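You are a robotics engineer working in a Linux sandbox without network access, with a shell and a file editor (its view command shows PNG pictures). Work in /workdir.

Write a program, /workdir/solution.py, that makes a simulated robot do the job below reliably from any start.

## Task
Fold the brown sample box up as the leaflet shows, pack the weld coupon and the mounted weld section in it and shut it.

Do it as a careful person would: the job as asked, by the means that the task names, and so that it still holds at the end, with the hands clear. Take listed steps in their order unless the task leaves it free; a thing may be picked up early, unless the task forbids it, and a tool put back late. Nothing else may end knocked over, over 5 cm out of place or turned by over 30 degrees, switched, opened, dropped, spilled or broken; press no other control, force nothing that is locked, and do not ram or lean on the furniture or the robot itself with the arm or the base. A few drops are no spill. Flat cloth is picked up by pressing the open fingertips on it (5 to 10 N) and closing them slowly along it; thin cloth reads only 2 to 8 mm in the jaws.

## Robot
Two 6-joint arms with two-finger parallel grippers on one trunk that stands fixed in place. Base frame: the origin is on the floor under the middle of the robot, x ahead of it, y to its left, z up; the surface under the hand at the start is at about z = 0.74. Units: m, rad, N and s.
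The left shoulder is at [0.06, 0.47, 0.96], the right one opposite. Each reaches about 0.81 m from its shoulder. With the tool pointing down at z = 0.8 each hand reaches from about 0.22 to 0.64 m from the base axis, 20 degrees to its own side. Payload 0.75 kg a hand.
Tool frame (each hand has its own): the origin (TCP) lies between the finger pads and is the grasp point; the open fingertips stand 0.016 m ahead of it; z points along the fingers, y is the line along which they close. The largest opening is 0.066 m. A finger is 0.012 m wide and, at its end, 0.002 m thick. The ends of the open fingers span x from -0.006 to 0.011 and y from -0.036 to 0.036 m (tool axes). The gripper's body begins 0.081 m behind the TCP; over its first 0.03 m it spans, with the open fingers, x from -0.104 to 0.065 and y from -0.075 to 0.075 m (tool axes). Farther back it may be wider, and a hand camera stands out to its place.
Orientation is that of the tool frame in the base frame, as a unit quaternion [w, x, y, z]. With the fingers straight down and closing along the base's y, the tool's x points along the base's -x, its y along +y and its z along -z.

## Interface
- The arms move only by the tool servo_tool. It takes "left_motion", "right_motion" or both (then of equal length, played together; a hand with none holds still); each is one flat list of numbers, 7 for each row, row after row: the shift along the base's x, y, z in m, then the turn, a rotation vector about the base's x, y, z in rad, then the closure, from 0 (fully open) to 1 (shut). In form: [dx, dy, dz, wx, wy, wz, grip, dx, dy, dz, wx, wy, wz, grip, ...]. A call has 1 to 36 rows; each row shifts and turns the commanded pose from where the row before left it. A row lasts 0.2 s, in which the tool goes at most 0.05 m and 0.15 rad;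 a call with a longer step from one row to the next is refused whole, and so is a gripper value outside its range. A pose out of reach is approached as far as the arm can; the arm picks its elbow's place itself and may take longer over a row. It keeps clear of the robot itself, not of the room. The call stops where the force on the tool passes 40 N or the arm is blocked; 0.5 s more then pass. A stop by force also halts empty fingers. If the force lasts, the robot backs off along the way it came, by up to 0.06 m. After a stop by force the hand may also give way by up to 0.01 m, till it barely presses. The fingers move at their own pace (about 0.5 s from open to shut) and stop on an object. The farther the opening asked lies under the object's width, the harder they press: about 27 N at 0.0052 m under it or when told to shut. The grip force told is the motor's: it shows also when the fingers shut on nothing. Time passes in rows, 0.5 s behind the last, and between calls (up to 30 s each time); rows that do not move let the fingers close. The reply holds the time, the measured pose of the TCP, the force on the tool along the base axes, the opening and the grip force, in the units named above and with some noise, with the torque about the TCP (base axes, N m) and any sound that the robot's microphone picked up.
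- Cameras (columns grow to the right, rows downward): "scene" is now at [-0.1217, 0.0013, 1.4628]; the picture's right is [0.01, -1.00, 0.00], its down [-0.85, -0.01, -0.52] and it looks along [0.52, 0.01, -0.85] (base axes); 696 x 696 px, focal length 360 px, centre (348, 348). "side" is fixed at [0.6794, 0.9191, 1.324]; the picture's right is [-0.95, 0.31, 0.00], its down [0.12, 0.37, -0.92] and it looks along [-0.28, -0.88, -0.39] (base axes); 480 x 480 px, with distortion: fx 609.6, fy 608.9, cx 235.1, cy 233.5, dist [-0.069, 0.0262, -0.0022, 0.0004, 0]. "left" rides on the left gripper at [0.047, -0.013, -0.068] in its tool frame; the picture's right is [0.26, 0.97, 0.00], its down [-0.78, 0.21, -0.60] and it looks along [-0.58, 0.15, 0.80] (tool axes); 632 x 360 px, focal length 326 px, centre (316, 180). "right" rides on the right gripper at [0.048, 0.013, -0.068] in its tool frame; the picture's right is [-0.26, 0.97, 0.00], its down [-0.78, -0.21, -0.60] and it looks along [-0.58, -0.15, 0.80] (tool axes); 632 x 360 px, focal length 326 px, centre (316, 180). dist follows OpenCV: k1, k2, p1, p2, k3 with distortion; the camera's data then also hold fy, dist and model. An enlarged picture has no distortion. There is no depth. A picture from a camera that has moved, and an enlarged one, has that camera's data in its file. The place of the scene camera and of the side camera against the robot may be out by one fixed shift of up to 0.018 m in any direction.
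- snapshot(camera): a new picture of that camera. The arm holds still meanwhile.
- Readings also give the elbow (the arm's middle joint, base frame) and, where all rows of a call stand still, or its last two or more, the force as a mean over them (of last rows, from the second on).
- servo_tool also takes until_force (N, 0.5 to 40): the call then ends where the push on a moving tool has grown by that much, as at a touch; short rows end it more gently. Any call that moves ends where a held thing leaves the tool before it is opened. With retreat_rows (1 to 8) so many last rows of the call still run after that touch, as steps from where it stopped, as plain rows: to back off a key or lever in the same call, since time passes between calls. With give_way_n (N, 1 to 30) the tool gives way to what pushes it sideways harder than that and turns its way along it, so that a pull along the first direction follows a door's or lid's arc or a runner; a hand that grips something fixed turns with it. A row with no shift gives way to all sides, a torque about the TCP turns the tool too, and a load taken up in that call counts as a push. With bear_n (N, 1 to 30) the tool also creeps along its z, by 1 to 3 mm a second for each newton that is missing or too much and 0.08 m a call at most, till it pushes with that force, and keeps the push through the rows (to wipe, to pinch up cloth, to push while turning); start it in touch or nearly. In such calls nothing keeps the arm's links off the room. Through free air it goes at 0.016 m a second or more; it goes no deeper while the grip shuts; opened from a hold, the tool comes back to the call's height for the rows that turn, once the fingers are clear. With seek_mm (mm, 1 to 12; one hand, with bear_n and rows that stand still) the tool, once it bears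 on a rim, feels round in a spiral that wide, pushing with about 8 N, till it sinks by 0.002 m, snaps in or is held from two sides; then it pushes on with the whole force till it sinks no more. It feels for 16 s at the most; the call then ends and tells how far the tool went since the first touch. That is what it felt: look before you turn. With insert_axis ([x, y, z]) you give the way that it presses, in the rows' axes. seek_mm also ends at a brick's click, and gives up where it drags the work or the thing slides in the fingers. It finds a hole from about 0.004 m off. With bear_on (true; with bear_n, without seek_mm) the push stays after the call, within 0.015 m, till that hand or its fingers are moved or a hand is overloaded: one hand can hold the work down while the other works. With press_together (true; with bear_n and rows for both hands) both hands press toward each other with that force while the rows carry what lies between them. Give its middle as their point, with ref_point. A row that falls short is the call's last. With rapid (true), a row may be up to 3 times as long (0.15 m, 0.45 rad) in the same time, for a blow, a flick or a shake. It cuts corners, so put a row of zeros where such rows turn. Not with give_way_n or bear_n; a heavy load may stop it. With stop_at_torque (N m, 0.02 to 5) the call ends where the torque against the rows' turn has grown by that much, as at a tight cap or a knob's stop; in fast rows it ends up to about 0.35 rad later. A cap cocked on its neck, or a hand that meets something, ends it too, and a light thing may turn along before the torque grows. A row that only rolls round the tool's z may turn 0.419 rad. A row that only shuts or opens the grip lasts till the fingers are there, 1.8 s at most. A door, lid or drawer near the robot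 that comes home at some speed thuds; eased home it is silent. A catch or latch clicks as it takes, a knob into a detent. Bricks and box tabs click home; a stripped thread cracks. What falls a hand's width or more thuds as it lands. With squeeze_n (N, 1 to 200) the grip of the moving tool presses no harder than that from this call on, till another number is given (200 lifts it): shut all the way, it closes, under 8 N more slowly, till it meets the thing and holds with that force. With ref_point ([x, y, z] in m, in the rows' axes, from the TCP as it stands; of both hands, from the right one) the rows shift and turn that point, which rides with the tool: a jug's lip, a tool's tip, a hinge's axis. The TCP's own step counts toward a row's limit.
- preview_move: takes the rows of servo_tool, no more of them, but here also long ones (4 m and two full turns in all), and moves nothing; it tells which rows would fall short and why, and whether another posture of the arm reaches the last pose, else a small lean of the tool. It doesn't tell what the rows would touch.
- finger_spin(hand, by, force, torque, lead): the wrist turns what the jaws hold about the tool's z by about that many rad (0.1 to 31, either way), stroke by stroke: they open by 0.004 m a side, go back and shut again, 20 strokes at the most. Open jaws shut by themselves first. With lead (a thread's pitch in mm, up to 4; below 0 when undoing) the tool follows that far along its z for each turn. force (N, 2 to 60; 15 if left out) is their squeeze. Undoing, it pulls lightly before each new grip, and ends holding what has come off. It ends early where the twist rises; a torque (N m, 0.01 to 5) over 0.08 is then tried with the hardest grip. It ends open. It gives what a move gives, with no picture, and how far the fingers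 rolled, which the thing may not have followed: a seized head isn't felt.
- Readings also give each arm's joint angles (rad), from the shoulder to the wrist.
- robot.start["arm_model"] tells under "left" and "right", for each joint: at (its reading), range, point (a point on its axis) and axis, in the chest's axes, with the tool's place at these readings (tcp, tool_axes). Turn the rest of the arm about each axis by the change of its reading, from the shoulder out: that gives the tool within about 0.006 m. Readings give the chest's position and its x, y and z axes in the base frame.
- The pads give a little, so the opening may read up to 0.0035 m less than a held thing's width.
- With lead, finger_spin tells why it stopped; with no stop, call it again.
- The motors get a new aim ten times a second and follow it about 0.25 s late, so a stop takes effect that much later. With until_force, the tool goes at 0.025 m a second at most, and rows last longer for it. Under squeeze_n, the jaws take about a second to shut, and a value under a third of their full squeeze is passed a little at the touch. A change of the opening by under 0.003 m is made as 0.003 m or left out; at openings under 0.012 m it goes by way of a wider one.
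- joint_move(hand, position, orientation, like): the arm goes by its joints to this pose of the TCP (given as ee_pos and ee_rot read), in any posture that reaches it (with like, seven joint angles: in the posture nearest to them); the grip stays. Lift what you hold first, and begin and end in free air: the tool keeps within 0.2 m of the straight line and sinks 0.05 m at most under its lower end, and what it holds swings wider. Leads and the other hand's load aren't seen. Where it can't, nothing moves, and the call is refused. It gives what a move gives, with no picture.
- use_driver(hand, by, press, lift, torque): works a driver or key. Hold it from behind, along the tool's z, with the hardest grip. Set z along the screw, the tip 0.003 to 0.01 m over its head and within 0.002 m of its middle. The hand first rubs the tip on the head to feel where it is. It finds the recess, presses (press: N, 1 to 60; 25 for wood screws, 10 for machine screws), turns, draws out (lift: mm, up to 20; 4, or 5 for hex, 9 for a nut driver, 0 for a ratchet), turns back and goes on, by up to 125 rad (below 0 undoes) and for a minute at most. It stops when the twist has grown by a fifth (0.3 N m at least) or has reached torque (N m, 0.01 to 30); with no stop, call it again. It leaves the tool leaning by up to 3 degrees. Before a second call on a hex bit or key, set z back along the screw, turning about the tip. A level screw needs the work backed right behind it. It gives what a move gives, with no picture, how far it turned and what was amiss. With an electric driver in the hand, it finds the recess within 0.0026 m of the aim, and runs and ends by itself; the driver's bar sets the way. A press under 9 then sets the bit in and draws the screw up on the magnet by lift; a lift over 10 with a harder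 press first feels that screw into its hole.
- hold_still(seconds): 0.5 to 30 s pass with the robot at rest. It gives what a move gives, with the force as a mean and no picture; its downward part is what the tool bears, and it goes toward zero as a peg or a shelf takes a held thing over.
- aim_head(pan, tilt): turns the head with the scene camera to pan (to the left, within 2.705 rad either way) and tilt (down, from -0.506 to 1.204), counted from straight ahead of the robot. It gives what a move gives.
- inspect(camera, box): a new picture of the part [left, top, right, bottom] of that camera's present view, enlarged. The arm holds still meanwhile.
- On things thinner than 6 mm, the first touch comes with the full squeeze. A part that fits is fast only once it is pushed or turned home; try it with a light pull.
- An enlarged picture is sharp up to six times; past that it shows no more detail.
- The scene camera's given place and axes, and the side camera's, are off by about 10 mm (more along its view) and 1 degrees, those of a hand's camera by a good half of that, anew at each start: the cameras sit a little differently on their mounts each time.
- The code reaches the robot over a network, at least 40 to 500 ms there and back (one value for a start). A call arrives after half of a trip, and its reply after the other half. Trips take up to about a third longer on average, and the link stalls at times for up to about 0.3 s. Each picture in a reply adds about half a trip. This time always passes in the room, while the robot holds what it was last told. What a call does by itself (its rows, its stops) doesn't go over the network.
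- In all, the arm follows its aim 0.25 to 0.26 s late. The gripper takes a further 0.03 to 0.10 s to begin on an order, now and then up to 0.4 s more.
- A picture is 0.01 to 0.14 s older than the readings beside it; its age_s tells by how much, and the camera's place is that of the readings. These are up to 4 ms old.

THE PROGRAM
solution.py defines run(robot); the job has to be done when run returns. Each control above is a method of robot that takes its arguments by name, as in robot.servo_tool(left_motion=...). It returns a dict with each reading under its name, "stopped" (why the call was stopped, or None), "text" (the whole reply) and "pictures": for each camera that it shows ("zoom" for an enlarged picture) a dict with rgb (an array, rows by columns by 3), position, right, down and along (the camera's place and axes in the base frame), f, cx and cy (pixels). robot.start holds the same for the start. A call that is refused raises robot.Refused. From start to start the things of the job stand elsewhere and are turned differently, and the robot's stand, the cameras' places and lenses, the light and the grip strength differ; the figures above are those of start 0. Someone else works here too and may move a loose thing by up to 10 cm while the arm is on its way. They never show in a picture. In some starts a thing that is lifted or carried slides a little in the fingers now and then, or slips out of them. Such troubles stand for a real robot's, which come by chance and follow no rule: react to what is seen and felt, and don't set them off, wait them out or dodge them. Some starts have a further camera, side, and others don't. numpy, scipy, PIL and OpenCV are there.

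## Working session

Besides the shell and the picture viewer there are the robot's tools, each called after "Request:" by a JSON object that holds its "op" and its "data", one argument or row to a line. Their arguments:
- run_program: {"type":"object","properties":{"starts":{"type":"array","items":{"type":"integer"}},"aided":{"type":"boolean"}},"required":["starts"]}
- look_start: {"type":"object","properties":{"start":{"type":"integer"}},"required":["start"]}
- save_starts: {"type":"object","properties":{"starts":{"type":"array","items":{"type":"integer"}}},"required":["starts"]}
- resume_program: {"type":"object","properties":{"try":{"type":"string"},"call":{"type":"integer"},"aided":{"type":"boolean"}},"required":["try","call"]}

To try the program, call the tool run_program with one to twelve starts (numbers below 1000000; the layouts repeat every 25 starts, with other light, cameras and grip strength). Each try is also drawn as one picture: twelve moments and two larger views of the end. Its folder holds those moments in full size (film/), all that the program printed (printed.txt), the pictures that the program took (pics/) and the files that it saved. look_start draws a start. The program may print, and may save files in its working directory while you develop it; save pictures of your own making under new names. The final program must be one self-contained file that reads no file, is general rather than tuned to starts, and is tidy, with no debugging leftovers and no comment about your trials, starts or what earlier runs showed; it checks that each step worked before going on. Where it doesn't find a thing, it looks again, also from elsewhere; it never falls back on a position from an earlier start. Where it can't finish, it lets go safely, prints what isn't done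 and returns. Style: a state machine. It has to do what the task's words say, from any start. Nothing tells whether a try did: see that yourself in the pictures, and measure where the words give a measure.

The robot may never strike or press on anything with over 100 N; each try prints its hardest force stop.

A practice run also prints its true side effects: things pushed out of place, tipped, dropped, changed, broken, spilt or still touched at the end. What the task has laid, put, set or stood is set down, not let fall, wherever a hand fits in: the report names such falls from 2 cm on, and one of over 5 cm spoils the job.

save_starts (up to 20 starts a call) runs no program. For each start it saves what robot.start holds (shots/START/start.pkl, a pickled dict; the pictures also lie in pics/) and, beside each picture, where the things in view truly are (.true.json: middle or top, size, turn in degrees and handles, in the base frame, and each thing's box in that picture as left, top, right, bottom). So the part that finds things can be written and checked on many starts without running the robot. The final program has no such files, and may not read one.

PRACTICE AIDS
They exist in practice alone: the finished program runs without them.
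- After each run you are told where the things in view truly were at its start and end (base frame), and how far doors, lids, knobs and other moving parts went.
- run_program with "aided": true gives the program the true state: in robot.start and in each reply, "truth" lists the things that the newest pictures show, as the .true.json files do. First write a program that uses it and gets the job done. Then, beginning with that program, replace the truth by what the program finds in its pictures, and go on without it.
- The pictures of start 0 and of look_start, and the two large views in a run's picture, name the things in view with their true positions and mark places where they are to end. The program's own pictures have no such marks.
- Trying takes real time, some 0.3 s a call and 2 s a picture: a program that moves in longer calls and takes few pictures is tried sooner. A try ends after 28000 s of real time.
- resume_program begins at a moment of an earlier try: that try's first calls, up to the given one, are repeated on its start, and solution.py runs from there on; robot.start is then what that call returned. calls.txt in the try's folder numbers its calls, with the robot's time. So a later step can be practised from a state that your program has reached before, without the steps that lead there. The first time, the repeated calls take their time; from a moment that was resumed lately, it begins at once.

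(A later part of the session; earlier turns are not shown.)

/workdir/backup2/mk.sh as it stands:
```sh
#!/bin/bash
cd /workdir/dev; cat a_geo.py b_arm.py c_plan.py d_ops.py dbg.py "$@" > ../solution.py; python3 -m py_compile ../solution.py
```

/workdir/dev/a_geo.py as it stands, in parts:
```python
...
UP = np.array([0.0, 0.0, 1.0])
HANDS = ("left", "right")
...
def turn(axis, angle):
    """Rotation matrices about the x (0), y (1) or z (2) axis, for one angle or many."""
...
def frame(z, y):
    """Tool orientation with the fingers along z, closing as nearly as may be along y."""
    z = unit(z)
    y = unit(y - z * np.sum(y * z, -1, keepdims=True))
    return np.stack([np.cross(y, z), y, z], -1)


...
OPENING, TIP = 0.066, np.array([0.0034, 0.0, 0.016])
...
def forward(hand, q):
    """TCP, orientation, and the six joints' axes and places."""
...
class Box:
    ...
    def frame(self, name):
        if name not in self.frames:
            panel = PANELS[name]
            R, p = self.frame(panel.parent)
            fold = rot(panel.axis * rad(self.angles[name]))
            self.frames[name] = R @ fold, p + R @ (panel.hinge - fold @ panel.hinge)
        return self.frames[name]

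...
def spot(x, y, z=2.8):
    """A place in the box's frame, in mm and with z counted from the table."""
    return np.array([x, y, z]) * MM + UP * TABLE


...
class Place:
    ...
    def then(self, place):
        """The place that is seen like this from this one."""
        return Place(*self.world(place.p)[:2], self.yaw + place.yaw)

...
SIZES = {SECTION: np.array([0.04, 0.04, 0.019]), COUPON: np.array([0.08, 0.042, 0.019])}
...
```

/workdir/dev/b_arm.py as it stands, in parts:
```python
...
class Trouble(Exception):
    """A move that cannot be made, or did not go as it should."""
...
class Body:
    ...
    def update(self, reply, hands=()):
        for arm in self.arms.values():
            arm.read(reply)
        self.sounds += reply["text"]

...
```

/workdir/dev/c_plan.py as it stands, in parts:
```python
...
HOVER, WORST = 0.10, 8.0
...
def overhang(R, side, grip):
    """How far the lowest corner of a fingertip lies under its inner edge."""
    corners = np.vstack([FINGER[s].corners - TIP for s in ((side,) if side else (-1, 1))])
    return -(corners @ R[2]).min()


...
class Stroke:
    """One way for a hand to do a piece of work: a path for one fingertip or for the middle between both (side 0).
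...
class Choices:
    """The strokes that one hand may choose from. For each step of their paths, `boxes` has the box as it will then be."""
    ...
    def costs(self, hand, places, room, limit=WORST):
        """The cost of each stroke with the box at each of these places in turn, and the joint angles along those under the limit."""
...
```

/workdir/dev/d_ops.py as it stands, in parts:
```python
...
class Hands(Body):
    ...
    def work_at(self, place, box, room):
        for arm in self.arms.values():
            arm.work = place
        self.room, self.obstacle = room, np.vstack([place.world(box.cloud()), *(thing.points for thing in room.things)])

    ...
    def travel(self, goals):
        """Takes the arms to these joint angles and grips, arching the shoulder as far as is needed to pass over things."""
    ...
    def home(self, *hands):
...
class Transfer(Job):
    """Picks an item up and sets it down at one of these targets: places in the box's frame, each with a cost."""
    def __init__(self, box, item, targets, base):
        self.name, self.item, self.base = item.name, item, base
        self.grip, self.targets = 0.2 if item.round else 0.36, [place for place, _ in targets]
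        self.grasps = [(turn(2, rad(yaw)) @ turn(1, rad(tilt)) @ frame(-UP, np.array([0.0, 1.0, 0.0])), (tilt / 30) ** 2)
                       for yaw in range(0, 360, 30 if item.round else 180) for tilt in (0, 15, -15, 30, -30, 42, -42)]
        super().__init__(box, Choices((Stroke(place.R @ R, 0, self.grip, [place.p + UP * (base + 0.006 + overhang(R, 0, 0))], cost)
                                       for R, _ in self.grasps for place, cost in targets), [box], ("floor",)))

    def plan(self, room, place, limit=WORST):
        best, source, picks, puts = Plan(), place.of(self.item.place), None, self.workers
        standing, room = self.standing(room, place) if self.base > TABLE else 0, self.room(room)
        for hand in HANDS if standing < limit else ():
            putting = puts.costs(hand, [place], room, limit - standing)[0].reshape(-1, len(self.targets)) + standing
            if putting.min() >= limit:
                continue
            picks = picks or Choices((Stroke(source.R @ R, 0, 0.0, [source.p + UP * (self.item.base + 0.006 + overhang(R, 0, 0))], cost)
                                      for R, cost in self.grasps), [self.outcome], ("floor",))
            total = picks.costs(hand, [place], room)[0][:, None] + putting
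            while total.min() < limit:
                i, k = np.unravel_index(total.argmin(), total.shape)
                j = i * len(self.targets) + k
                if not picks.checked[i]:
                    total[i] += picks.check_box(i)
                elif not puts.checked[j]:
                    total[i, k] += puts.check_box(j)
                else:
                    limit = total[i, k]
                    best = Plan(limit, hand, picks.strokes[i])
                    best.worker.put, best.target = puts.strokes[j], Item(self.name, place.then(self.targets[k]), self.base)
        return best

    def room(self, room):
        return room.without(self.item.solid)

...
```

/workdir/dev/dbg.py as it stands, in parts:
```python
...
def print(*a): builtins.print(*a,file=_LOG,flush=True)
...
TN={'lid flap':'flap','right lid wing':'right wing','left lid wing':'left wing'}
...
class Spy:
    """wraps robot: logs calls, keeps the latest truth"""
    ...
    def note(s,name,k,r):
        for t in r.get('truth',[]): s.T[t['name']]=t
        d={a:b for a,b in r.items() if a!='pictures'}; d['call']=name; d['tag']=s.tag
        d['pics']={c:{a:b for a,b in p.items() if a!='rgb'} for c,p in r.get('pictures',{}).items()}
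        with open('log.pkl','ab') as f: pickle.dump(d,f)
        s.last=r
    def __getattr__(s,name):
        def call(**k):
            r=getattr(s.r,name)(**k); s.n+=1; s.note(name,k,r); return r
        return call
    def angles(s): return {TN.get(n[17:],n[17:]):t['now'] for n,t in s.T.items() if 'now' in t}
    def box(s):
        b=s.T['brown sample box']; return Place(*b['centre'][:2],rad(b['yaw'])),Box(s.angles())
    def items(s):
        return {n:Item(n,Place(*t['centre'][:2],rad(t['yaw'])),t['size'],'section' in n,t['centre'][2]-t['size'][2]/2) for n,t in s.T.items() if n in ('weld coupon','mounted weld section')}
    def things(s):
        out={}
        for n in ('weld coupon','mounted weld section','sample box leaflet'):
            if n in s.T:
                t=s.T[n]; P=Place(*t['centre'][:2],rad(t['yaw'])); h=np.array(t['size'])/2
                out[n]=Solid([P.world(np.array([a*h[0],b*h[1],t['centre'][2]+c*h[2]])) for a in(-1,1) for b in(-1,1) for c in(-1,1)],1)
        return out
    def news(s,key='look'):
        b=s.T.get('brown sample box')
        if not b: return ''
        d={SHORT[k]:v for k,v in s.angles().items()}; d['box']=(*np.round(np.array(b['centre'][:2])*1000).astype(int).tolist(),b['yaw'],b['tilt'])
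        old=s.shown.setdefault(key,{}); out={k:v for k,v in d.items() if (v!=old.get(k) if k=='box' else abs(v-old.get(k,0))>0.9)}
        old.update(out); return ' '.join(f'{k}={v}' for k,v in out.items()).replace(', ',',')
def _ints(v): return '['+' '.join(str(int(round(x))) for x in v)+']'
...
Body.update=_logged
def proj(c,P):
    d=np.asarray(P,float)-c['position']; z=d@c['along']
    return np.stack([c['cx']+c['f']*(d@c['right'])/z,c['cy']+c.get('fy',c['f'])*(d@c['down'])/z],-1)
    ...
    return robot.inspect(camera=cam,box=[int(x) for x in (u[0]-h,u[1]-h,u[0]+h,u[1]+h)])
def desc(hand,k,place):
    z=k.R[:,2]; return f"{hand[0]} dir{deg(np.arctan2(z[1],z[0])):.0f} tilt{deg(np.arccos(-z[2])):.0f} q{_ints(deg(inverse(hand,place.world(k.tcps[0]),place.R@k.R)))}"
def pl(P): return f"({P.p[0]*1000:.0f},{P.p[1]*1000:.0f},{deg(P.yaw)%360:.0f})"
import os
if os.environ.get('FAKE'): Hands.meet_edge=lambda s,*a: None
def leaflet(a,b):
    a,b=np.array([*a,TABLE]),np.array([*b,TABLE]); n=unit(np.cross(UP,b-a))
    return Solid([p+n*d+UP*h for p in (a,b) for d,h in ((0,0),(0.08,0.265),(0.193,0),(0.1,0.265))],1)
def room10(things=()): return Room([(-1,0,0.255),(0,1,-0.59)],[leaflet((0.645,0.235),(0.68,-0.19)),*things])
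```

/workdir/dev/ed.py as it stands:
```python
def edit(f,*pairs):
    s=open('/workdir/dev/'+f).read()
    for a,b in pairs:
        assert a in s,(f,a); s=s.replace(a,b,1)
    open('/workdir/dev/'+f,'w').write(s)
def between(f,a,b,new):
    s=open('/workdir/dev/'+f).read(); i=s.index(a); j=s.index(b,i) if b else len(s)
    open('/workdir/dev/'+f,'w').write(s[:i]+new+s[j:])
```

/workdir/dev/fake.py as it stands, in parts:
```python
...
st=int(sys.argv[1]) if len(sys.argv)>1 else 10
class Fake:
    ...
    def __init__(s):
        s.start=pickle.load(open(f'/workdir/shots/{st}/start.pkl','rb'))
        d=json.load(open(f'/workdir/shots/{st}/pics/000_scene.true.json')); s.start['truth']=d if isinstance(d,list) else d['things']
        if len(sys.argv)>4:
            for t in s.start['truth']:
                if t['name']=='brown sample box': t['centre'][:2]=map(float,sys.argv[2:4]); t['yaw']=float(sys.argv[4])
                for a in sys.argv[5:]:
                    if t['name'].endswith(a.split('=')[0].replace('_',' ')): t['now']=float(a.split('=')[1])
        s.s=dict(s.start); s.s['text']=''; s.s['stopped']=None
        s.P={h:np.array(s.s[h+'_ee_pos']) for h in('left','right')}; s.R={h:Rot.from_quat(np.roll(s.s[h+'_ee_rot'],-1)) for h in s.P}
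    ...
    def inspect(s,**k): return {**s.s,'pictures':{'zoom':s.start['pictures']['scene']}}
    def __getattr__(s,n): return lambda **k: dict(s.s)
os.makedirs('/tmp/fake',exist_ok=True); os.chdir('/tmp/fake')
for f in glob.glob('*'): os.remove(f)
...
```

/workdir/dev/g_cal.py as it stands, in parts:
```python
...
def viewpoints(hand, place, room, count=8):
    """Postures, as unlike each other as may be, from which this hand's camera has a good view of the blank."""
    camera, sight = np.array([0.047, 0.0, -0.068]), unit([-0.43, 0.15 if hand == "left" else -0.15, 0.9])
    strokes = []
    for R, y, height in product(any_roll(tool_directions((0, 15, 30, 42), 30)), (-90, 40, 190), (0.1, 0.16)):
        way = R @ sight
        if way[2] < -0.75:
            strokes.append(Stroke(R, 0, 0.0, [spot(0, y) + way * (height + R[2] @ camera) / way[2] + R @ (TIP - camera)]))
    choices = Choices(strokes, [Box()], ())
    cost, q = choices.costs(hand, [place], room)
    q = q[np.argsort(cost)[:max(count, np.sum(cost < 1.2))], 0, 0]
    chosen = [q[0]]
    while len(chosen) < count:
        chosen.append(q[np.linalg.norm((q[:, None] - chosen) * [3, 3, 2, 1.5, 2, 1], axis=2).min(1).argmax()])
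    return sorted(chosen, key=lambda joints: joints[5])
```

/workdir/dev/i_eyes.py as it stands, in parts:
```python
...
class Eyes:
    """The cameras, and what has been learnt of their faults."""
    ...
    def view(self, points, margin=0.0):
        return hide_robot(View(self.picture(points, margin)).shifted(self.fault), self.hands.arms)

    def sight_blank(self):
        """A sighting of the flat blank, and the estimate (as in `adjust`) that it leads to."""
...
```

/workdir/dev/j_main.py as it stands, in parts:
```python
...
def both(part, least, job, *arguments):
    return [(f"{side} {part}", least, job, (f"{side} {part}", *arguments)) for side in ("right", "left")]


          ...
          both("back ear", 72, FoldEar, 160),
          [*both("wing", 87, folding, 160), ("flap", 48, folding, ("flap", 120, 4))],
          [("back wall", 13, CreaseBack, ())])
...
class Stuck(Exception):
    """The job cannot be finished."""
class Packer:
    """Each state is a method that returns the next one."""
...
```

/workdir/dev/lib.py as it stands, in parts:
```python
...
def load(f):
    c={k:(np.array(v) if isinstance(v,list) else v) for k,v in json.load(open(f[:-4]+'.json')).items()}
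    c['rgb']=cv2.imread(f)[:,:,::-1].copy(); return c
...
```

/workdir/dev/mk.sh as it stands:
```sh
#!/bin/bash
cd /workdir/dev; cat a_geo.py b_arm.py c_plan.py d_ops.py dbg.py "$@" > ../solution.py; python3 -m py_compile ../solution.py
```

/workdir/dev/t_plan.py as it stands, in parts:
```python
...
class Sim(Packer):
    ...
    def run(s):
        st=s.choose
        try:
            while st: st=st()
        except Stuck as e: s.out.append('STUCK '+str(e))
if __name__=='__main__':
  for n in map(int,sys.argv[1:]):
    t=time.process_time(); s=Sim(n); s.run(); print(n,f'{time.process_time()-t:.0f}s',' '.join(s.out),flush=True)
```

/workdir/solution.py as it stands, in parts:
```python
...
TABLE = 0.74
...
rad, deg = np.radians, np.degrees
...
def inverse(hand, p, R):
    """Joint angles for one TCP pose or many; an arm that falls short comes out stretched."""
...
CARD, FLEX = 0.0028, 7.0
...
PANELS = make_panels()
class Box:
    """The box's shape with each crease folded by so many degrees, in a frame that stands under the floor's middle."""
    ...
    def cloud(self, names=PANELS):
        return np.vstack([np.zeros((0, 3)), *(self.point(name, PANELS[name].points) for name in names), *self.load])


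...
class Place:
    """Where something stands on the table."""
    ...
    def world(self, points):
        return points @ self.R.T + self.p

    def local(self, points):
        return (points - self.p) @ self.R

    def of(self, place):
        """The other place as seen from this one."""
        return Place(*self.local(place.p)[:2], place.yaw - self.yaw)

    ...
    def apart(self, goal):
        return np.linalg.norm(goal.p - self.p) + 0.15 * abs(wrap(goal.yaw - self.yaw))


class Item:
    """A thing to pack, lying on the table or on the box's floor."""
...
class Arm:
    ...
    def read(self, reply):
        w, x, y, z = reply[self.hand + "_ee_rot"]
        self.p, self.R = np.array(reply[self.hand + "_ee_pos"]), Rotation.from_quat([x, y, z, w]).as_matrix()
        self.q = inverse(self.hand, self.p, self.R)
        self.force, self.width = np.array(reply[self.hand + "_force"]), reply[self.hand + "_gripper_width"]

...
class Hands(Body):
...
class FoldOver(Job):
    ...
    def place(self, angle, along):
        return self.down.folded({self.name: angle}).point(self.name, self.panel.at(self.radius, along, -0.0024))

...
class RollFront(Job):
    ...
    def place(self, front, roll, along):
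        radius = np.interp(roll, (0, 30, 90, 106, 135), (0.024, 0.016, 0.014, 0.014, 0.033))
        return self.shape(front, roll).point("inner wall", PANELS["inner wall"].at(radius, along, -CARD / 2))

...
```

```bash
cd /workdir/dev; python3 - <<'E'
from ed import *
s=open('dbg.py').read()
i=s.index("    def box(s):"); j=s.index("    def news(s")
s=s[:i]+'''    def place(s):
        b=s.T['brown sample box']; P=Place(*b['centre'][:2],rad(b['yaw'])); A=[[0,0,0]]; B=[b['centre']]
        for k in ('right side','left side','front wall','back wall'):
            t=s.T.get('brown sample box '+k)
            if t and np.linalg.norm((P.world(PANELS[k].hinge)-t['pivot'])[:2])<0.0025: A.append(PANELS[k].hinge); B.append(t['pivot'])
        f=least_squares(lambda x:np.r_[(Place(*x).world(np.array(A))-B)[:,:2].ravel(),0.05*(x[2]-P.yaw)],[*P.p[:2],P.yaw]).x
        return Place(*f)
'''+s[j:]
i=s.index("def proj(c,P):")
s=s[:i]+'''def desc(hand,k,place):
    z=k.R[:,2]; return f"{hand[0]} dir{deg(np.arctan2(z[1],z[0])):.0f} tilt{deg(np.arccos(-z[2])):.0f} q{_ints(deg(inverse(hand,place.world(k.tcps[0]),place.R@k.R)))}"
def pl(P): return f"({P.p[0]*1000:.0f},{P.p[1]*1000:.0f},{deg(P.yaw)%360:.0f})"
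import os
if os.environ.get('FAKE'): Hands.meet_edge=lambda s,*a: None
def keep(what,**k):
    with open('state.pkl','ab') as f: pickle.dump(dict(what=what,**k),f)
def tup(P): return (*P.p[:2],P.yaw)
_work=Packer.work
def work(s):
    j,p,r=s.job,s.plan,s.hands.robot
    print(f"  do {r.n} t={r.time:.0f} cpu={time.process_time():.0f} {type(j).__name__} {j.name} {p.cost:.1f}",pl(s.place),'->'+pl(j.way[-1]) if j.way else '',*[desc(h,k,s.place)+' |' for h,k in p.strokes.items()])
    return _work(s)
Packer.work=work
_cal=Packer.calibrate
def calibrate(s):
    n=_cal(s); r=s.hands.robot
    if r.T: s.eyes.gauge=s.place.then(r.place().of(Place()))
    print('  calibrated',r.n,pl(s.place),pl(r.place()) if r.T else '',np.array(s.fixtures.edges).round(2).tolist(),[t.corners[[0,4],:2].round(2).tolist() for t in s.fixtures.things[1:]])
    keep('cal',n=r.n,fault=s.eyes.fault,faults={h:a.faults for h,a in s.hands.arms.items()},place=tup(s.place),gauge=tup(s.eyes.gauge) if r.T else None,edges=s.fixtures.edges,things=[t.corners for t in s.fixtures.things[1:]],colours=vars(s.eyes.colours))
    return n
Packer.calibrate=calibrate
def run(robot):
    Packer(Spy(robot)).run()
'''
s=s.replace("        for t in r.get('truth',[]): s.T[t['name']]=t\n","        for t in r.get('truth',[]): s.T[t['name']]=t\n        s.time=r.get('time_s',getattr(s,'time',0) if 'time' in vars(s) else 0)\n")
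open('dbg.py','w').write(s)
open('x_truth.py','w').write('''
def find_box(s,before,after,way):
    r=s.robot; s.view(np.vstack([way[-1].world(b.cloud()) for b in (before,after)]),0.05); n=r.n; r.snapshot(camera='scene')
    keep('box',n=n,before=before.angles,after=after.angles,way=[tup(p) for p in way],T=dict(r.T))
    print('  look',r.n,r.news())
    return Box({**after.angles,**r.angles()}),s.gauge.then(r.place())
def find_items(s,box,place,room,known):
    r=s.robot; out={}
    for n in SIZES:
        t=r.T[n]; P=s.gauge.then(Place(*t['centre'][:2],rad(t['yaw']))); out[n]=Item(n,P,TABLE+CARD*bool(abs(place.local(P.p)).max()<0.08))
        if n not in known or known[n].place.apart(P)>0.004: print('  item',n,pl(P),t['tilt'],pl(known[n].place) if n in known else '')
    return out
def sees_change(s,box,place,loose):
    r=s.robot; s.view(NEARBY); keep('hover',n=r.n,angles=box.angles,place=tup(place),T=dict(r.T))
    moved=s.gauge.then(r.place()).apart(place)>0.005 or any(np.linalg.norm(s.gauge.world(np.array(r.T[i.name]['centre']))[:2]-i.place.p[:2])>0.005 for i in loose)
    if moved: print('  MOVED',r.n)
    return moved
Eyes.find_box,Eyes.find_items,Eyes.sees_change=find_box,find_items,sees_change
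''')
open('mk.sh','w').write('''#!/bin/bash
cd /workdir/dev; cat [a-j]_*.py "$@" > ../solution.py; python3 -m py_compile ../solution.py
''')
E
ls [a-j]_*.py; cat /tmp/p0.txt /tmp/p1.txt
```

```text
a_geo.py
b_arm.py
c_plan.py
d_ops.py
e_see.py
f_room.py
g_cal.py
i_eyes.py
j_main.py
```

```bash
cd /workdir/dev; sleep 200; cat /tmp/p0.txt /tmp/p1.txt; ps aux | grep t_plan | head -3
```

```text
0 64s PARK-sec:0.6 D4(51,-13,128) D2(53,-10,128) lid:2.9 PARK-cou:0.8 Rs:1.0 C1(53,-4,107) C0(53,2,78) Ls:1.0 C0(51,-5,57) Lfe:0.8 C0(41,-11,6) Rfe:0.4 fw:1.1 roll:0.4 C0(39,-2,6) Rbe:0.9 C0(39,-5,337) Lbe:1.7 C0(35,-14,286) Lw:0.7 C0(33,-26,326) flap:0.8 C0(55,-12,86) Rw:0.8 C0(51,-12,46) bw:2.9 C0(41,3,27) sec:0.2 cou:0.2 shut:0.1
2 50s D0(36,1,198) lid:0.2 D1(45,-12,159) D1(46,-11,148) Rs:1.1 C0(39,-5,217) Ls:1.2 Lfe:1.0 C0(47,-5,168) Rfe:0.8 fw:0.7 roll:0.8 Lbe:1.6 C1(47,4,37) C0(43,4,9) Rbe:0.5 C0(47,-8,29) flap:0.7 C0(53,-9,82) Lw:0.6 Rw:1.0 C0(51,-12,50) bw:2.9 C0(41,3,31) sec:0.2 cou:0.0 shut:1.9
4 56s lid:0.6 D0(50,1,163) Rs:1.7 C0(37,-5,213) Ls:1.2 Lfe:0.7 C0(45,-5,161) Rfe:0.8 fw:0.8 roll:0.7 Lbe:0.7 C0(39,1,203) Rbe:1.7 C0(45,10,161) flap:0.7 C0(51,5,132) Lw:0.6 C1(51,-10,92) Rw:0.9 C0(47,-10,52) bw:2.9 C0(44,5,42) sec:0.3 C0(46,4,79) cou:0.0 C0(41,4,17) shut:0.0
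1 48s D0(46,0,157) lid:0.5 D0(48,-6,158) Rs:1.4 C0(36,-6,208) Ls:2.9 Lfe:0.6 C0(46,-6,169) Rfe:0.8 fw:0.5 roll:0.8 Lbe:0.6 C0(40,3,208) Rbe:1.7 C0(46,9,158) flap:0.7 Lw:1.8 C1(54,-9,88) Rw:1.0 C0(48,-9,49) bw:2.9 C0(39,2,29) sec:0.2 C0(49,8,339) cou:0.0 shut:0.1
3 54s lid:1.1 D0(46,-4,145) Rs:1.6 PARK-cou:0.2 C0(36,8,205) Ls:1.1 Lfe:0.4 C0(45,8,164) Rfe:0.8 fw:1.1 roll:0.4 C0(38,-4,174) Lbe:0.5 C0(40,5,203) Rbe:1.7 C0(40,14,182) flap:0.7 C0(34,17,242) Rw:0.7 C0(32,-5,262) Lw:1.0 C0(34,1,254) bw:3.0 sec:0.2 cou:0.0 C0(34,1,185) shut:0.0
5 63s lid:0.3 D0(50,-8,164) Rs:1.1 C0(38,-6,214) Ls:1.5 Lfe:0.8 C0(46,-6,165) Rfe:0.8 fw:0.7 roll:0.8 Lbe:0.7 C0(42,3,203) Rbe:1.7 C0(44,12,164) flap:0.7 C0(52,5,132) Lw:0.6 C1(52,-13,101) Rw:0.8 C0(48,-13,51) bw:2.9 C0(44,5,99) sec:0.2 cou:0.0 C0(46,6,159) shut:0.0
7 49s lid:0.3 Rs:2.3 C0(37,4,211) Ls:1.1 Lfe:0.5 C0(45,4,160) Rfe:0.8 fw:1.3 roll:0.4 C0(39,-5,179) Lbe:0.5 C0(39,1,199) Rbe:1.7 C0(39,13,179) flap:0.7 C0(33,13,249) Rw:0.7 C0(31,2,257) Lw:1.0 C0(41,8,177) bw:2.9 sec:0.2 cou:0.0 shut:0.0
agent     8764  0.0  0.0   4320  2640 ?        S    04:34   0:00 grep t_plan
```

```bash
cd /workdir/dev; cat > x_fake.py <<'E'

def _fcal(s,room):
    first,x=s.sight_blank(); s.hands.work_at(Place(*x[:3]),Box(),room)
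    for h in HANDS:
        for q in viewpoints(h,Place(*x[:3]),room): s.hands.travel({h:(q,0.0)}); print('  vp',h,_ints(deg(q)),_ints(forward(h,q)[0]*1000))
        s.hands.home(h)
    return s.robot.place()
Eyes.calibrate=_fcal
_w2=Packer.work
def _fwork(s):
    j=s.job; p=s.plan; n=_w2(s); r=s.hands.robot; T=r.r.s['truth']; inv={v:k for k,v in TN.items()}
    T[:]=[t for t in T if 'now' not in t]+[{'name':'brown sample box '+inv.get(k,k),'now':a,'pivot':[9,9,9]} for k,a in j.outcome.angles.items()]
    for t in T:
        if t['name']=='brown sample box': t['centre'][:2]=j.way[-1].p[:2]; t['yaw']=deg(j.way[-1].yaw)
        if t['name']==j.name: t['centre'][:2]=p.target.place.p[:2]; t['yaw']=deg(p.target.place.yaw)
        elif t['name'] in s.packed: P=j.way[-1].then(j.way[0].of(s.items[t['name']].place)); t['centre'][:2]=P.p[:2]; t['yaw']=deg(P.yaw)
    return n
Packer.work=_fwork
Transfer.holds=lambda s,a: True
E
python3 - <<'E'
from ed import *
edit('fake.py',("    def __getattr__(s,n): return lambda **k: dict(s.s)\n","    def __getattr__(s,n): return lambda **k: dict(s.s)\n"),
("        s.s=dict(s.start);","""        for f in glob.glob(f'/workdir/shots/{st}/pics/*.true.json'): s.start['truth']+=[t for t in json.load(open(f))['things'] if t['name'] not in [u['name'] for u in s.start['truth']]]
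        s.s=dict(s.start);"""))
E
./mk.sh dbg.py x_truth.py x_fake.py && OMP_NUM_THREADS=1 python3 fake.py 14 2>&1 | tail; grep -v '^[0-9]' /tmp/fake/out.txt | cut -c1-170 | head -90; grep -c '^[0-9]' /tmp/fake/out.txt
```

```text
  File "/workdir/solution.py", line 2044, in survey
    self.place, self.fixtures = self.eyes.survey()
                                ~~~~~~~~~~~~~~~~^^
  File "/workdir/solution.py", line 1901, in survey
    return Place(*x[:3]), self.map_room(Place(*x[:3]))
                          ~~~~~~~~~~~~~^^^^^^^^^^^^^^^
  File "/workdir/solution.py", line 1906, in map_room
    things = [leaflet.world(LEAFLET)] * (score > 0.15)
             ~~~~~~~~~~~~~~~~~~~~~~~~~^~~~~~~~~~~~~~~~
TypeError: can't multiply sequence by non-int of type 'numpy.bool'
3
```

```bash
cd /workdir/dev; sed -i 's/things = \[leaflet.world(LEAFLET)\] \* (score > 0.15)/things = [leaflet.world(LEAFLET)] if score > 0.15 else []/' i_eyes.py
./mk.sh dbg.py x_truth.py x_fake.py && OMP_NUM_THREADS=1 python3 fake.py 14 2>&1 | tail -5; grep -v '^[0-9]' /tmp/fake/out.txt | grep -v look | cut -c1-150 | head -70; grep -c '^[0-9]' /tmp/fake/out.txt
```

```text
             ~~~~~~~~~~^^^^^^^^^^^^^^^^^^^^^^
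  File "/workdir/solution.py", line 1849, in viewpoints
    q = q[np.argsort(cost)[:max(count, np.sum(cost < 1.2))], 0, 0]
        ~^^^^^^^^^^^^^^^^^^^^^^^^^^^^^^^^^^^^^^^^^^^^^^^^^^^^^^^^^
TypeError: unhashable type: 'numpy.ndarray'
3
```

```bash
cd /workdir/dev; python3 - <<'E'
from ed import *
edit('g_cal.py',("    q = q[np.argsort(cost)[:max(count, np.sum(cost < 1.2))], 0, 0]\n","""    if np.sum(cost < WORST) < count:
        raise Trouble(f"the {hand} hand cannot get a view of the blank")
    q = np.array([q[i][0, 0] for i in np.argsort(cost)[:max(count, np.sum(cost < 1.2))]])
"""))
E
./mk.sh dbg.py x_truth.py x_fake.py && OMP_NUM_THREADS=1 python3 fake.py 14 2>&1 | tail -5; grep -v '^[0-9]' /tmp/fake/out.txt | grep -v look | cut -c1-130 | head -70; grep -c '^[0-9]' /tmp/fake/out.txt
```

```text
  vp left [-72 47 52 17 56 -155] [300 -129 903]
  vp left [-68 23 99 43 24 -149] [315 -18 903]
  vp left [-32 54 55 -45 64 -143] [505 42 843]
  vp left [-48 34 94 -53 21 -43] [398 3 843]
  vp left [-49 58 48 -44 75 6] [346 -60 843]
  vp left [-76 36 76 44 75 35] [309 19 903]
  vp left [-49 17 109 17 12 129] [412 85 903]
  vp left [-46 50 54 -8 63 151] [462 17 843]
  vp right [25 10 110 10 72 -146] [343 -299 903]
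  vp right [97 -8 144 -56 52 -128] [161 -208 903]
  vp right [68 61 40 -39 95 -66] [377 -19 843]
  vp right [43 27 107 69 23 5] [387 -65 843]
  vp right [85 17 103 -11 88 45] [125 -162 903]
  vp right [53 -32 156 24 29 52] [167 -260 903]
  vp right [64 14 114 -46 16 148] [315 -44 903]
  vp right [32 50 59 32 66 158] [498 -78 843]
  calibrated 29 (369,-98,136) (369,-98,136) [[-1.0, 0.0, 0.24], [-0.72, 0.7, 0.16], [0.7, 0.71, -0.79]] [[[0.75, -0.08], [0.49, -0
  item mounted weld section (618,179,108) 0 
  item weld coupon (559,104,336) 0 
  do 31 t=0 cpu=5 Drag move the box 3.5 (369,-98,136) ->(329,-8,186) l dir180 tilt20 q[-60 60 52 7 49 -19] | r dir-45 tilt38 q[34 
  do 48 t=0 cpu=6 RaiseLid lid 0.2 (329,-8,186)  r dir-90 tilt12 q[23 23 125 23 31 -3] | l dir90 tilt30 q[-60 56 64 -21 34 -111] |
lid: the lid's edge slipped off the fingertip
  do 68 t=0 cpu=8 Drag move the box 3.3 (329,-8,186) ->(409,-98,166) l dir135 tilt20 q[-62 38 98 17 27 -125] | r dir-45 tilt20 q[4
  do 85 t=0 cpu=9 Drag move the box 1.2 (409,-98,166) ->(469,-128,146) l dir135 tilt20 q[-67 49 74 4 37 -54] | r dir180 tilt20 q[4
  do 102 t=0 cpu=10 FoldOver right side 1.2 (469,-128,146)  l dir180 tilt42 q[-65 44 90 69 21 -1] | r dir-30 tilt30 q[13 25 121 40
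  do 139 t=0 cpu=14 Transfer weld coupon 1.1 (469,-128,146)  l dir-170 tilt15 q[-37 59 52 4 54 -15] |
  do 159 t=0 cpu=16 Carry move the box 0.0 (469,-128,146) ->(389,52,226) r dir180 tilt7 q[53 38 87 -8 54 2] |
  do 172 t=0 cpu=17 FoldOver left side 1.0 (389,52,226)  l dir15 tilt50 q[-19 52 77 -52 73 47] | r dir-150 tilt15 q[36 55 55 11 58
  do 212 t=0 cpu=17 FoldEar left front ear 0.9 (389,52,226)  l dir-56 tilt12 q[-38 35 94 -6 61 10] | r dir-120 tilt15 q[52 51 69 1
  do 232 t=0 cpu=19 Carry move the box 0.1 (389,52,226) ->(429,52,166) r dir180 tilt7 q[57 41 83 -2 50 -78] |
  do 245 t=0 cpu=20 FoldEar right front ear 0.8 (429,52,166)  l dir-124 tilt12 q[-49 29 106 17 46 -137] | r dir-90 tilt30 q[43 50 
  do 266 t=0 cpu=21 FoldOver front wall 0.8 (429,52,166)  l dir90 tilt50 q[-12 50 81 -57 66 35] | r dir-90 tilt15 q[41 29 106 16 3
  do 303 t=0 cpu=21 RollFront inner wall 0.4 (429,52,166)  l dir0 tilt0 q[-28 35 86 0 58 -14] | r dir-90 tilt30 q[51 45 86 31 24 9
  do 330 t=0 cpu=25 Carry move the box 0.0 (429,52,166) ->(389,-38,176) l dir180 tilt0 q[-51 36 92 0 52 53] |
  do 343 t=0 cpu=25 FoldEar left back ear 0.5 (389,-38,176)  r dir90 tilt10 q[40 50 64 -7 72 -43] | l dir120 tilt15 q[-59 46 78 -2
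  do 366 t=0 cpu=30 Carry move the box 0.0 (389,-38,176) ->(389,22,206) l dir180 tilt0 q[-63 46 72 0 62 31] |
  do 379 t=0 cpu=31 FoldEar right back ear 1.7 (389,22,206)  r dir90 tilt20 q[57 42 84 -19 67 130] | l dir30 tilt15 q[-43 52 67 -1
  do 400 t=0 cpu=36 Carry move the box 0.0 (389,22,206) ->(469,82,156) l dir180 tilt2 q[-64 52 61 2 68 -1] |
  do 413 t=0 cpu=37 FoldOver flap 0.7 (469,82,156)  r dir-75 tilt50 q[18 30 131 100 44 -56] | l dir150 tilt30 q[-65 50 68 10 32 -1
  do 448 t=0 cpu=41 Carry move the box 0.0 (469,82,156) ->(529,52,126) l dir180 tilt2 q[-52 40 84 1 54 -118] |
  do 461 t=0 cpu=42 FoldOver left wing 0.7 (529,52,126)  r dir0 tilt50 q[21 56 70 49 78 -36] | l dir150 tilt30 q[-56 43 83 -29 29 
  do 499 t=0 cpu=45 Carry move the box 0.4 (529,52,126) ->(589,-8,106) l dir-97 tilt15 q[-50 45 75 18 58 85] |
  do 512 t=0 cpu=45 FoldOver right wing 0.8 (589,-8,106)  l dir165 tilt50 q[-38 40 106 -93 37 32] | r dir0 tilt15 q[44 34 93 18 47
  do 547 t=0 cpu=52 Carry move the box 0.4 (589,-8,106) ->(509,22,136) l dir-97 tilt15 q[-45 59 47 13 65 114] |
  do 560 t=0 cpu=56 CreaseBack back wall 2.9 (509,22,136)  l dir93 tilt40 q[-29 58 59 -40 77 119] | r dir-30 tilt30 q[39 48 80 39 
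  do 583 t=0 cpu=68 Carry move the box 0.0 (509,22,136) ->(449,82,136) l dir180 tilt2 q[-49 49 67 0 63 -95] |
  do 596 t=0 cpu=68 Transfer mounted weld section 0.8 (449,82,136)  l dir-148 tilt15 q[-29 62 46 5 58 -19] |
  do 618 t=0 cpu=68 Transfer weld coupon 0.2 (449,82,136)  l dir-160 tilt15 q[-9 57 57 -5 52 17] |
  do 638 t=0 cpu=69 Carry move the box 0.0 (449,82,136) ->(449,82,156) l dir180 tilt2 q[-50 34 95 0 49 -96] |
  item mounted weld section (476,35,66) 0 (458,28,46)
  item weld coupon (417,84,96) 0 (420,95,76)
  do 651 t=0 cpu=69 Shut shut 0.0 (449,82,156)  r dir-75 tilt30 q[33 11 133 58 26 9] | l dir90 tilt56 q[-19 53 75 -60 73 -115] |
done: the box is folded, packed and shut
597
```

```bash
cd /workdir/dev; python3 - <<'E'
from ed import *
edit('g_cal.py',("""        if way[2] < -0.75:
            strokes.append(Stroke(R, 0, 0.0, [spot(0, y) + way * (height + R[2] @ camera) / way[2] + R @ (TIP - camera)]))
""","""        eye = spot(0, y) + way * (height + R[2] @ camera) / min(way[2], -0.1)
        if way[2] < -0.75 and place.world(np.array([eye, spot(0, y)]))[:, 0].min() > IN_SIGHT + 0.02:
            strokes.append(Stroke(R, 0, 0.0, [eye + R @ (TIP - camera)]))
"""))
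edit('j_main.py',('both("wing", 87, folding, 160)','both("wing", 87, folding, 157)'))
E
cat /tmp/p0.txt /tmp/p1.txt | sort -n | awk '$1>=6 && $1!=7' | sed -E 's/C[0-9]\([^)]*\)/c/g' | cut -c1-330; ./mk.sh dbg.py x_truth.py x_fake.py && OMP_NUM_THREADS=1 timeout 20 python3 fake.py 14 2>&1 | tail -5; grep vp /tmp/fake/out.txt | tail -8 | tr '\n' ' '; ./mk.sh dbg.py x_truth.py
```

```text
6 107s D0(37,3,193) lid:0.2 D0(46,-4,145) Rs:1.4 PARK-sec:0.2 c Ls:1.1 Lfe:0.4 c Rfe:0.8 fw:1.0 roll:0.4 c Lbe:0.5 c c Rbe:0.5 c Rw:0.6 flap:1.7 c Lw:0.8 c bw:2.9 c sec:0.2 STUCK the hands cannot reach the box for 'weld coupon'
8 44s lid:1.3 D1(51,-11,149) Rs:0.9 c Ls:1.2 c Lfe:0.4 c Rfe:0.8 c fw:0.5 roll:0.9 Lbe:1.4 c Rbe:1.7 c Lw:0.6 c Rw:0.8 c flap:0.9 bw:3.2 sec:0.4 cou:0.3 shut:0.2
  vp right [71 49 52 -43 78 -153] [376 28 903]   vp right [68 -5 140 -66 35 -53] [280 -205 903]   vp right [38 10 110 17 64 -47] [317 -205 903]   vp right [72 34 93 -50 61 -12] [330 -65 843]   vp right [30 50 51 40 92 11] [447 -93 903]   vp right [26 15 129 80 32 98] [372 -202 843]   vp right [55 14 123 -18 14 145] [320 -123 843]   vp right [54 52 50 -6 92 158] [384 -64 843] 
```

```bash
cd /workdir/dev; ps aux | grep t_plan | head -2 | cut -c1-90; cut -c1-12 /tmp/p0.txt /tmp/p1.txt | tr '\n' ' '; python3 - <<'E'
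import pickle
R=pickle.load(open('rooms2.pkl','rb'))
for s in range(25): T=R[s][2]; print(s,T['weld coupon']['centre'][:2],T['weld coupon']['yaw'],T['mounted weld section']['centre'][:2],end=' | ')
E
```

```text
0 64s PARK-s 2 50s D0(36, 4 56s lid:0. 6 107s D0(37 8 44s lid:1. 1 48s D0(46, 3 54s lid:1. 5 63s lid:0. 7 49s lid:0. 0 [0.432, 0.088] -180.0 [0.384, 0.005] | 1 [0.362, 0.224] 52.0 [0.574, 0.281] | 2 [0.51, 0.349] -161.0 [0.578, 0.233] | 3 [0.413, 0.255] -85.0 [0.446, 0.36] | 4 [0.34, 0.258] 82.0 [0.484, 0.262] | 5 [0.464, 0.272] -8.0 [0.318, 0.209] | 6 [0.644, 0.204] -98.0 [0.487, 0.238] | 7 [0.312, 0.314] -59.0 [0.579, 0.288] | 8 [0.388, 0.246] 166.0 [0.532, 0.207] | 9 [0.517, 0.048] 12.0 [0.67, 0.137] | 10 [0.434, 0.28] 43.0 [0.581, 0.296] | 11 [0.573, 0.251] -176.0 [0.345, 0.286] | 12 [0.419, 0.276] 57.0 [0.521, 0.313] | 13 [0.522, 0.282] -127.0 [0.389, 0.309] | 14 [0.559, 0.104] -24.0 [0.618, 0.179] | 15 [0.518, 0.421] 169.0 [0.35, 0.33] | 16 [0.49, 0.306] -148.0 [0.512, 0.216] | 17 [0.627, 0.124] 97.0 [0.623, -0.09] | 18 [0.415, 0.284] -66.0 [0.552, 0.218] | 19 [0.418, 0.223] 0.0 [0.48, 0.296] | 20 [0.557, 0.194] 22.0 [0.592, 0.088] | 21 [0.309, 0.227] 5.0 [0.432, 0.24] | 22 [0.266, 0.298] -58.0 [0.561, 0.234] | 23 [0.408, 0.263] -159.0 [0.501, 0.241] | 24 [0.471, 0.224] -7.0 [0.361, 0.294] | 
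```

```bash
cd /workdir/dev; python3 - <<'E'
from ed import *
edit('d_ops.py',("""        self.grasps = [(turn(2, rad(yaw)) @ turn(1, rad(tilt)) @ frame(-UP, np.array([0.0, 1.0, 0.0])), (tilt / 30) ** 2)
                       for yaw in range(0, 360, 30 if item.round else 180) for tilt in (0, 15, -15, 30, -30, 42, -42)]
""","""        turns = product(range(0, 360, 30), [0]) if item.round else product((0, 180), (0, 15, -15, 30, -30))
        self.grasps = [(turn(2, rad(yaw)) @ turn(1, rad(tilt)) @ frame(-UP, np.array([0.0, 1.0, 0.0])), turn(2, rad(skew)),
                        (tilt / 30) ** 2 + (skew / 20) ** 2) for yaw, skew in turns for tilt in (0, 15, -15, 30, -30, 40, -40)]
"""),("for R, _ in self.grasps for place","for R, *_ in self.grasps for place"),
("""Choices((Stroke(source.R @ R, 0, 0.0, [source.p + UP * (self.item.base + 0.006 + overhang(R, 0, 0))], cost)
                                      for R, cost in self.grasps)""","""Choices((Stroke(source.R @ skew @ R, 0, 0.0, [source.p + UP * (self.item.base + 0.006 + overhang(R, 0, 0))], cost)
                                      for R, skew, cost in self.grasps)"""))
E
cat > /tmp/t4.py <<'E'
import sys
sys.argv=['x']; __name__='m'; exec(open('/workdir/dev/t_plan.py').read())
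A={k:90 for k in PANELS if k!='floor'}; A.update({'back wall':21,'lid':20,'flap':68})
for n in range(25):
    s=Sim(n); o=[]
    for k,it in s.items.items():
        j=Transfer(Box(),it,[(Place(),0)],TABLE); src=it.place
        P=Choices((Stroke(src.R @ skew @ R, 0, 0.0, [src.p + UP * (TABLE + 0.006 + overhang(R, 0, 0))], cost) for R, skew, cost in j.grasps),[Box()],())
        o.append('/'.join('%.1f'%P.costs(h,[Place()],j.room(s.room))[0].min() for h in HANDS))
    print(n,*o,end=' | ')
E
python3 /tmp/t4.py; echo; cat /tmp/p0.txt /tmp/p1.txt | sort -n | awk '$1>=9' | sed -E 's/C[0-9]\([^)]*\)/c/g' | cut -c1-330
```

```text
0 0.2/0.2 0.0/7.6 | 1 0.0/inf 0.0/inf | 2 0.0/inf 0.0/inf | 3 0.2/inf 0.0/inf | 4 0.0/inf 0.0/inf | 5 0.0/inf 0.0/inf | 6 0.0/inf 3.5/inf | 7 0.0/inf 0.0/inf | 8 0.0/inf 0.0/inf | 9 2.4/inf 1.2/2.9 | 10 0.0/inf 0.0/inf | 11 0.0/inf 0.0/inf | 12 0.3/inf 0.0/inf | 13 0.0/inf 0.0/inf | 14 0.8/inf 0.3/inf | 15 0.0/inf 0.0/inf | 16 0.1/inf 0.2/inf | 17 inf/3.0 2.7/inf | 18 0.0/inf 0.0/inf | 19 0.2/inf 0.2/inf | 20 1.8/inf 0.0/inf | 21 0.0/inf 0.0/inf | 22 0.0/inf 1.5/inf | 23 0.9/inf 0.0/inf | 24 0.0/inf 0.0/inf | 
10 46s D0(36,1,179) lid:0.2 D1(48,-11,159) Rs:1.6 c Ls:1.1 Lfe:0.5 c Rfe:0.8 fw:1.1 roll:0.6 c Lbe:0.5 c Rbe:1.7 c flap:0.7 c Lw:0.6 Rw:1.9 c bw:2.9 sec:0.4 cou:1.2 c shut:0.0
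```

```bash
cd /workdir/dev; pkill -f t_plan.py; python3 - <<'E'
from ed import *
edit('t_plan.py',("            while st: st=st()\n","            while st:\n                st=st()\n                if len(s.out)>60 or time.process_time()-s.t0>240: raise Stuck('endless')\n"),("        st=s.choose\n","        st=s.choose; s.t0=time.process_time()\n"))
E
(python3 t_plan.py 9 17 20 6 11 12 13 14 15 16 18 19 21 22 23 24 > /tmp/p2.txt 2>&1 &); ./mk.sh dbg.py x_truth.py x_fake.py && OMP_NUM_THREADS=1 python3 fake.py 7 2>&1 | tail -5; grep -v '^[0-9]' /tmp/fake/out.txt | tail -3 | cut -c1-150; ./mk.sh dbg.py x_truth.py
```

```text
  look 615 bw=88 lid=93 fl=86
  look 618 
done: the box is folded, packed and shut
```

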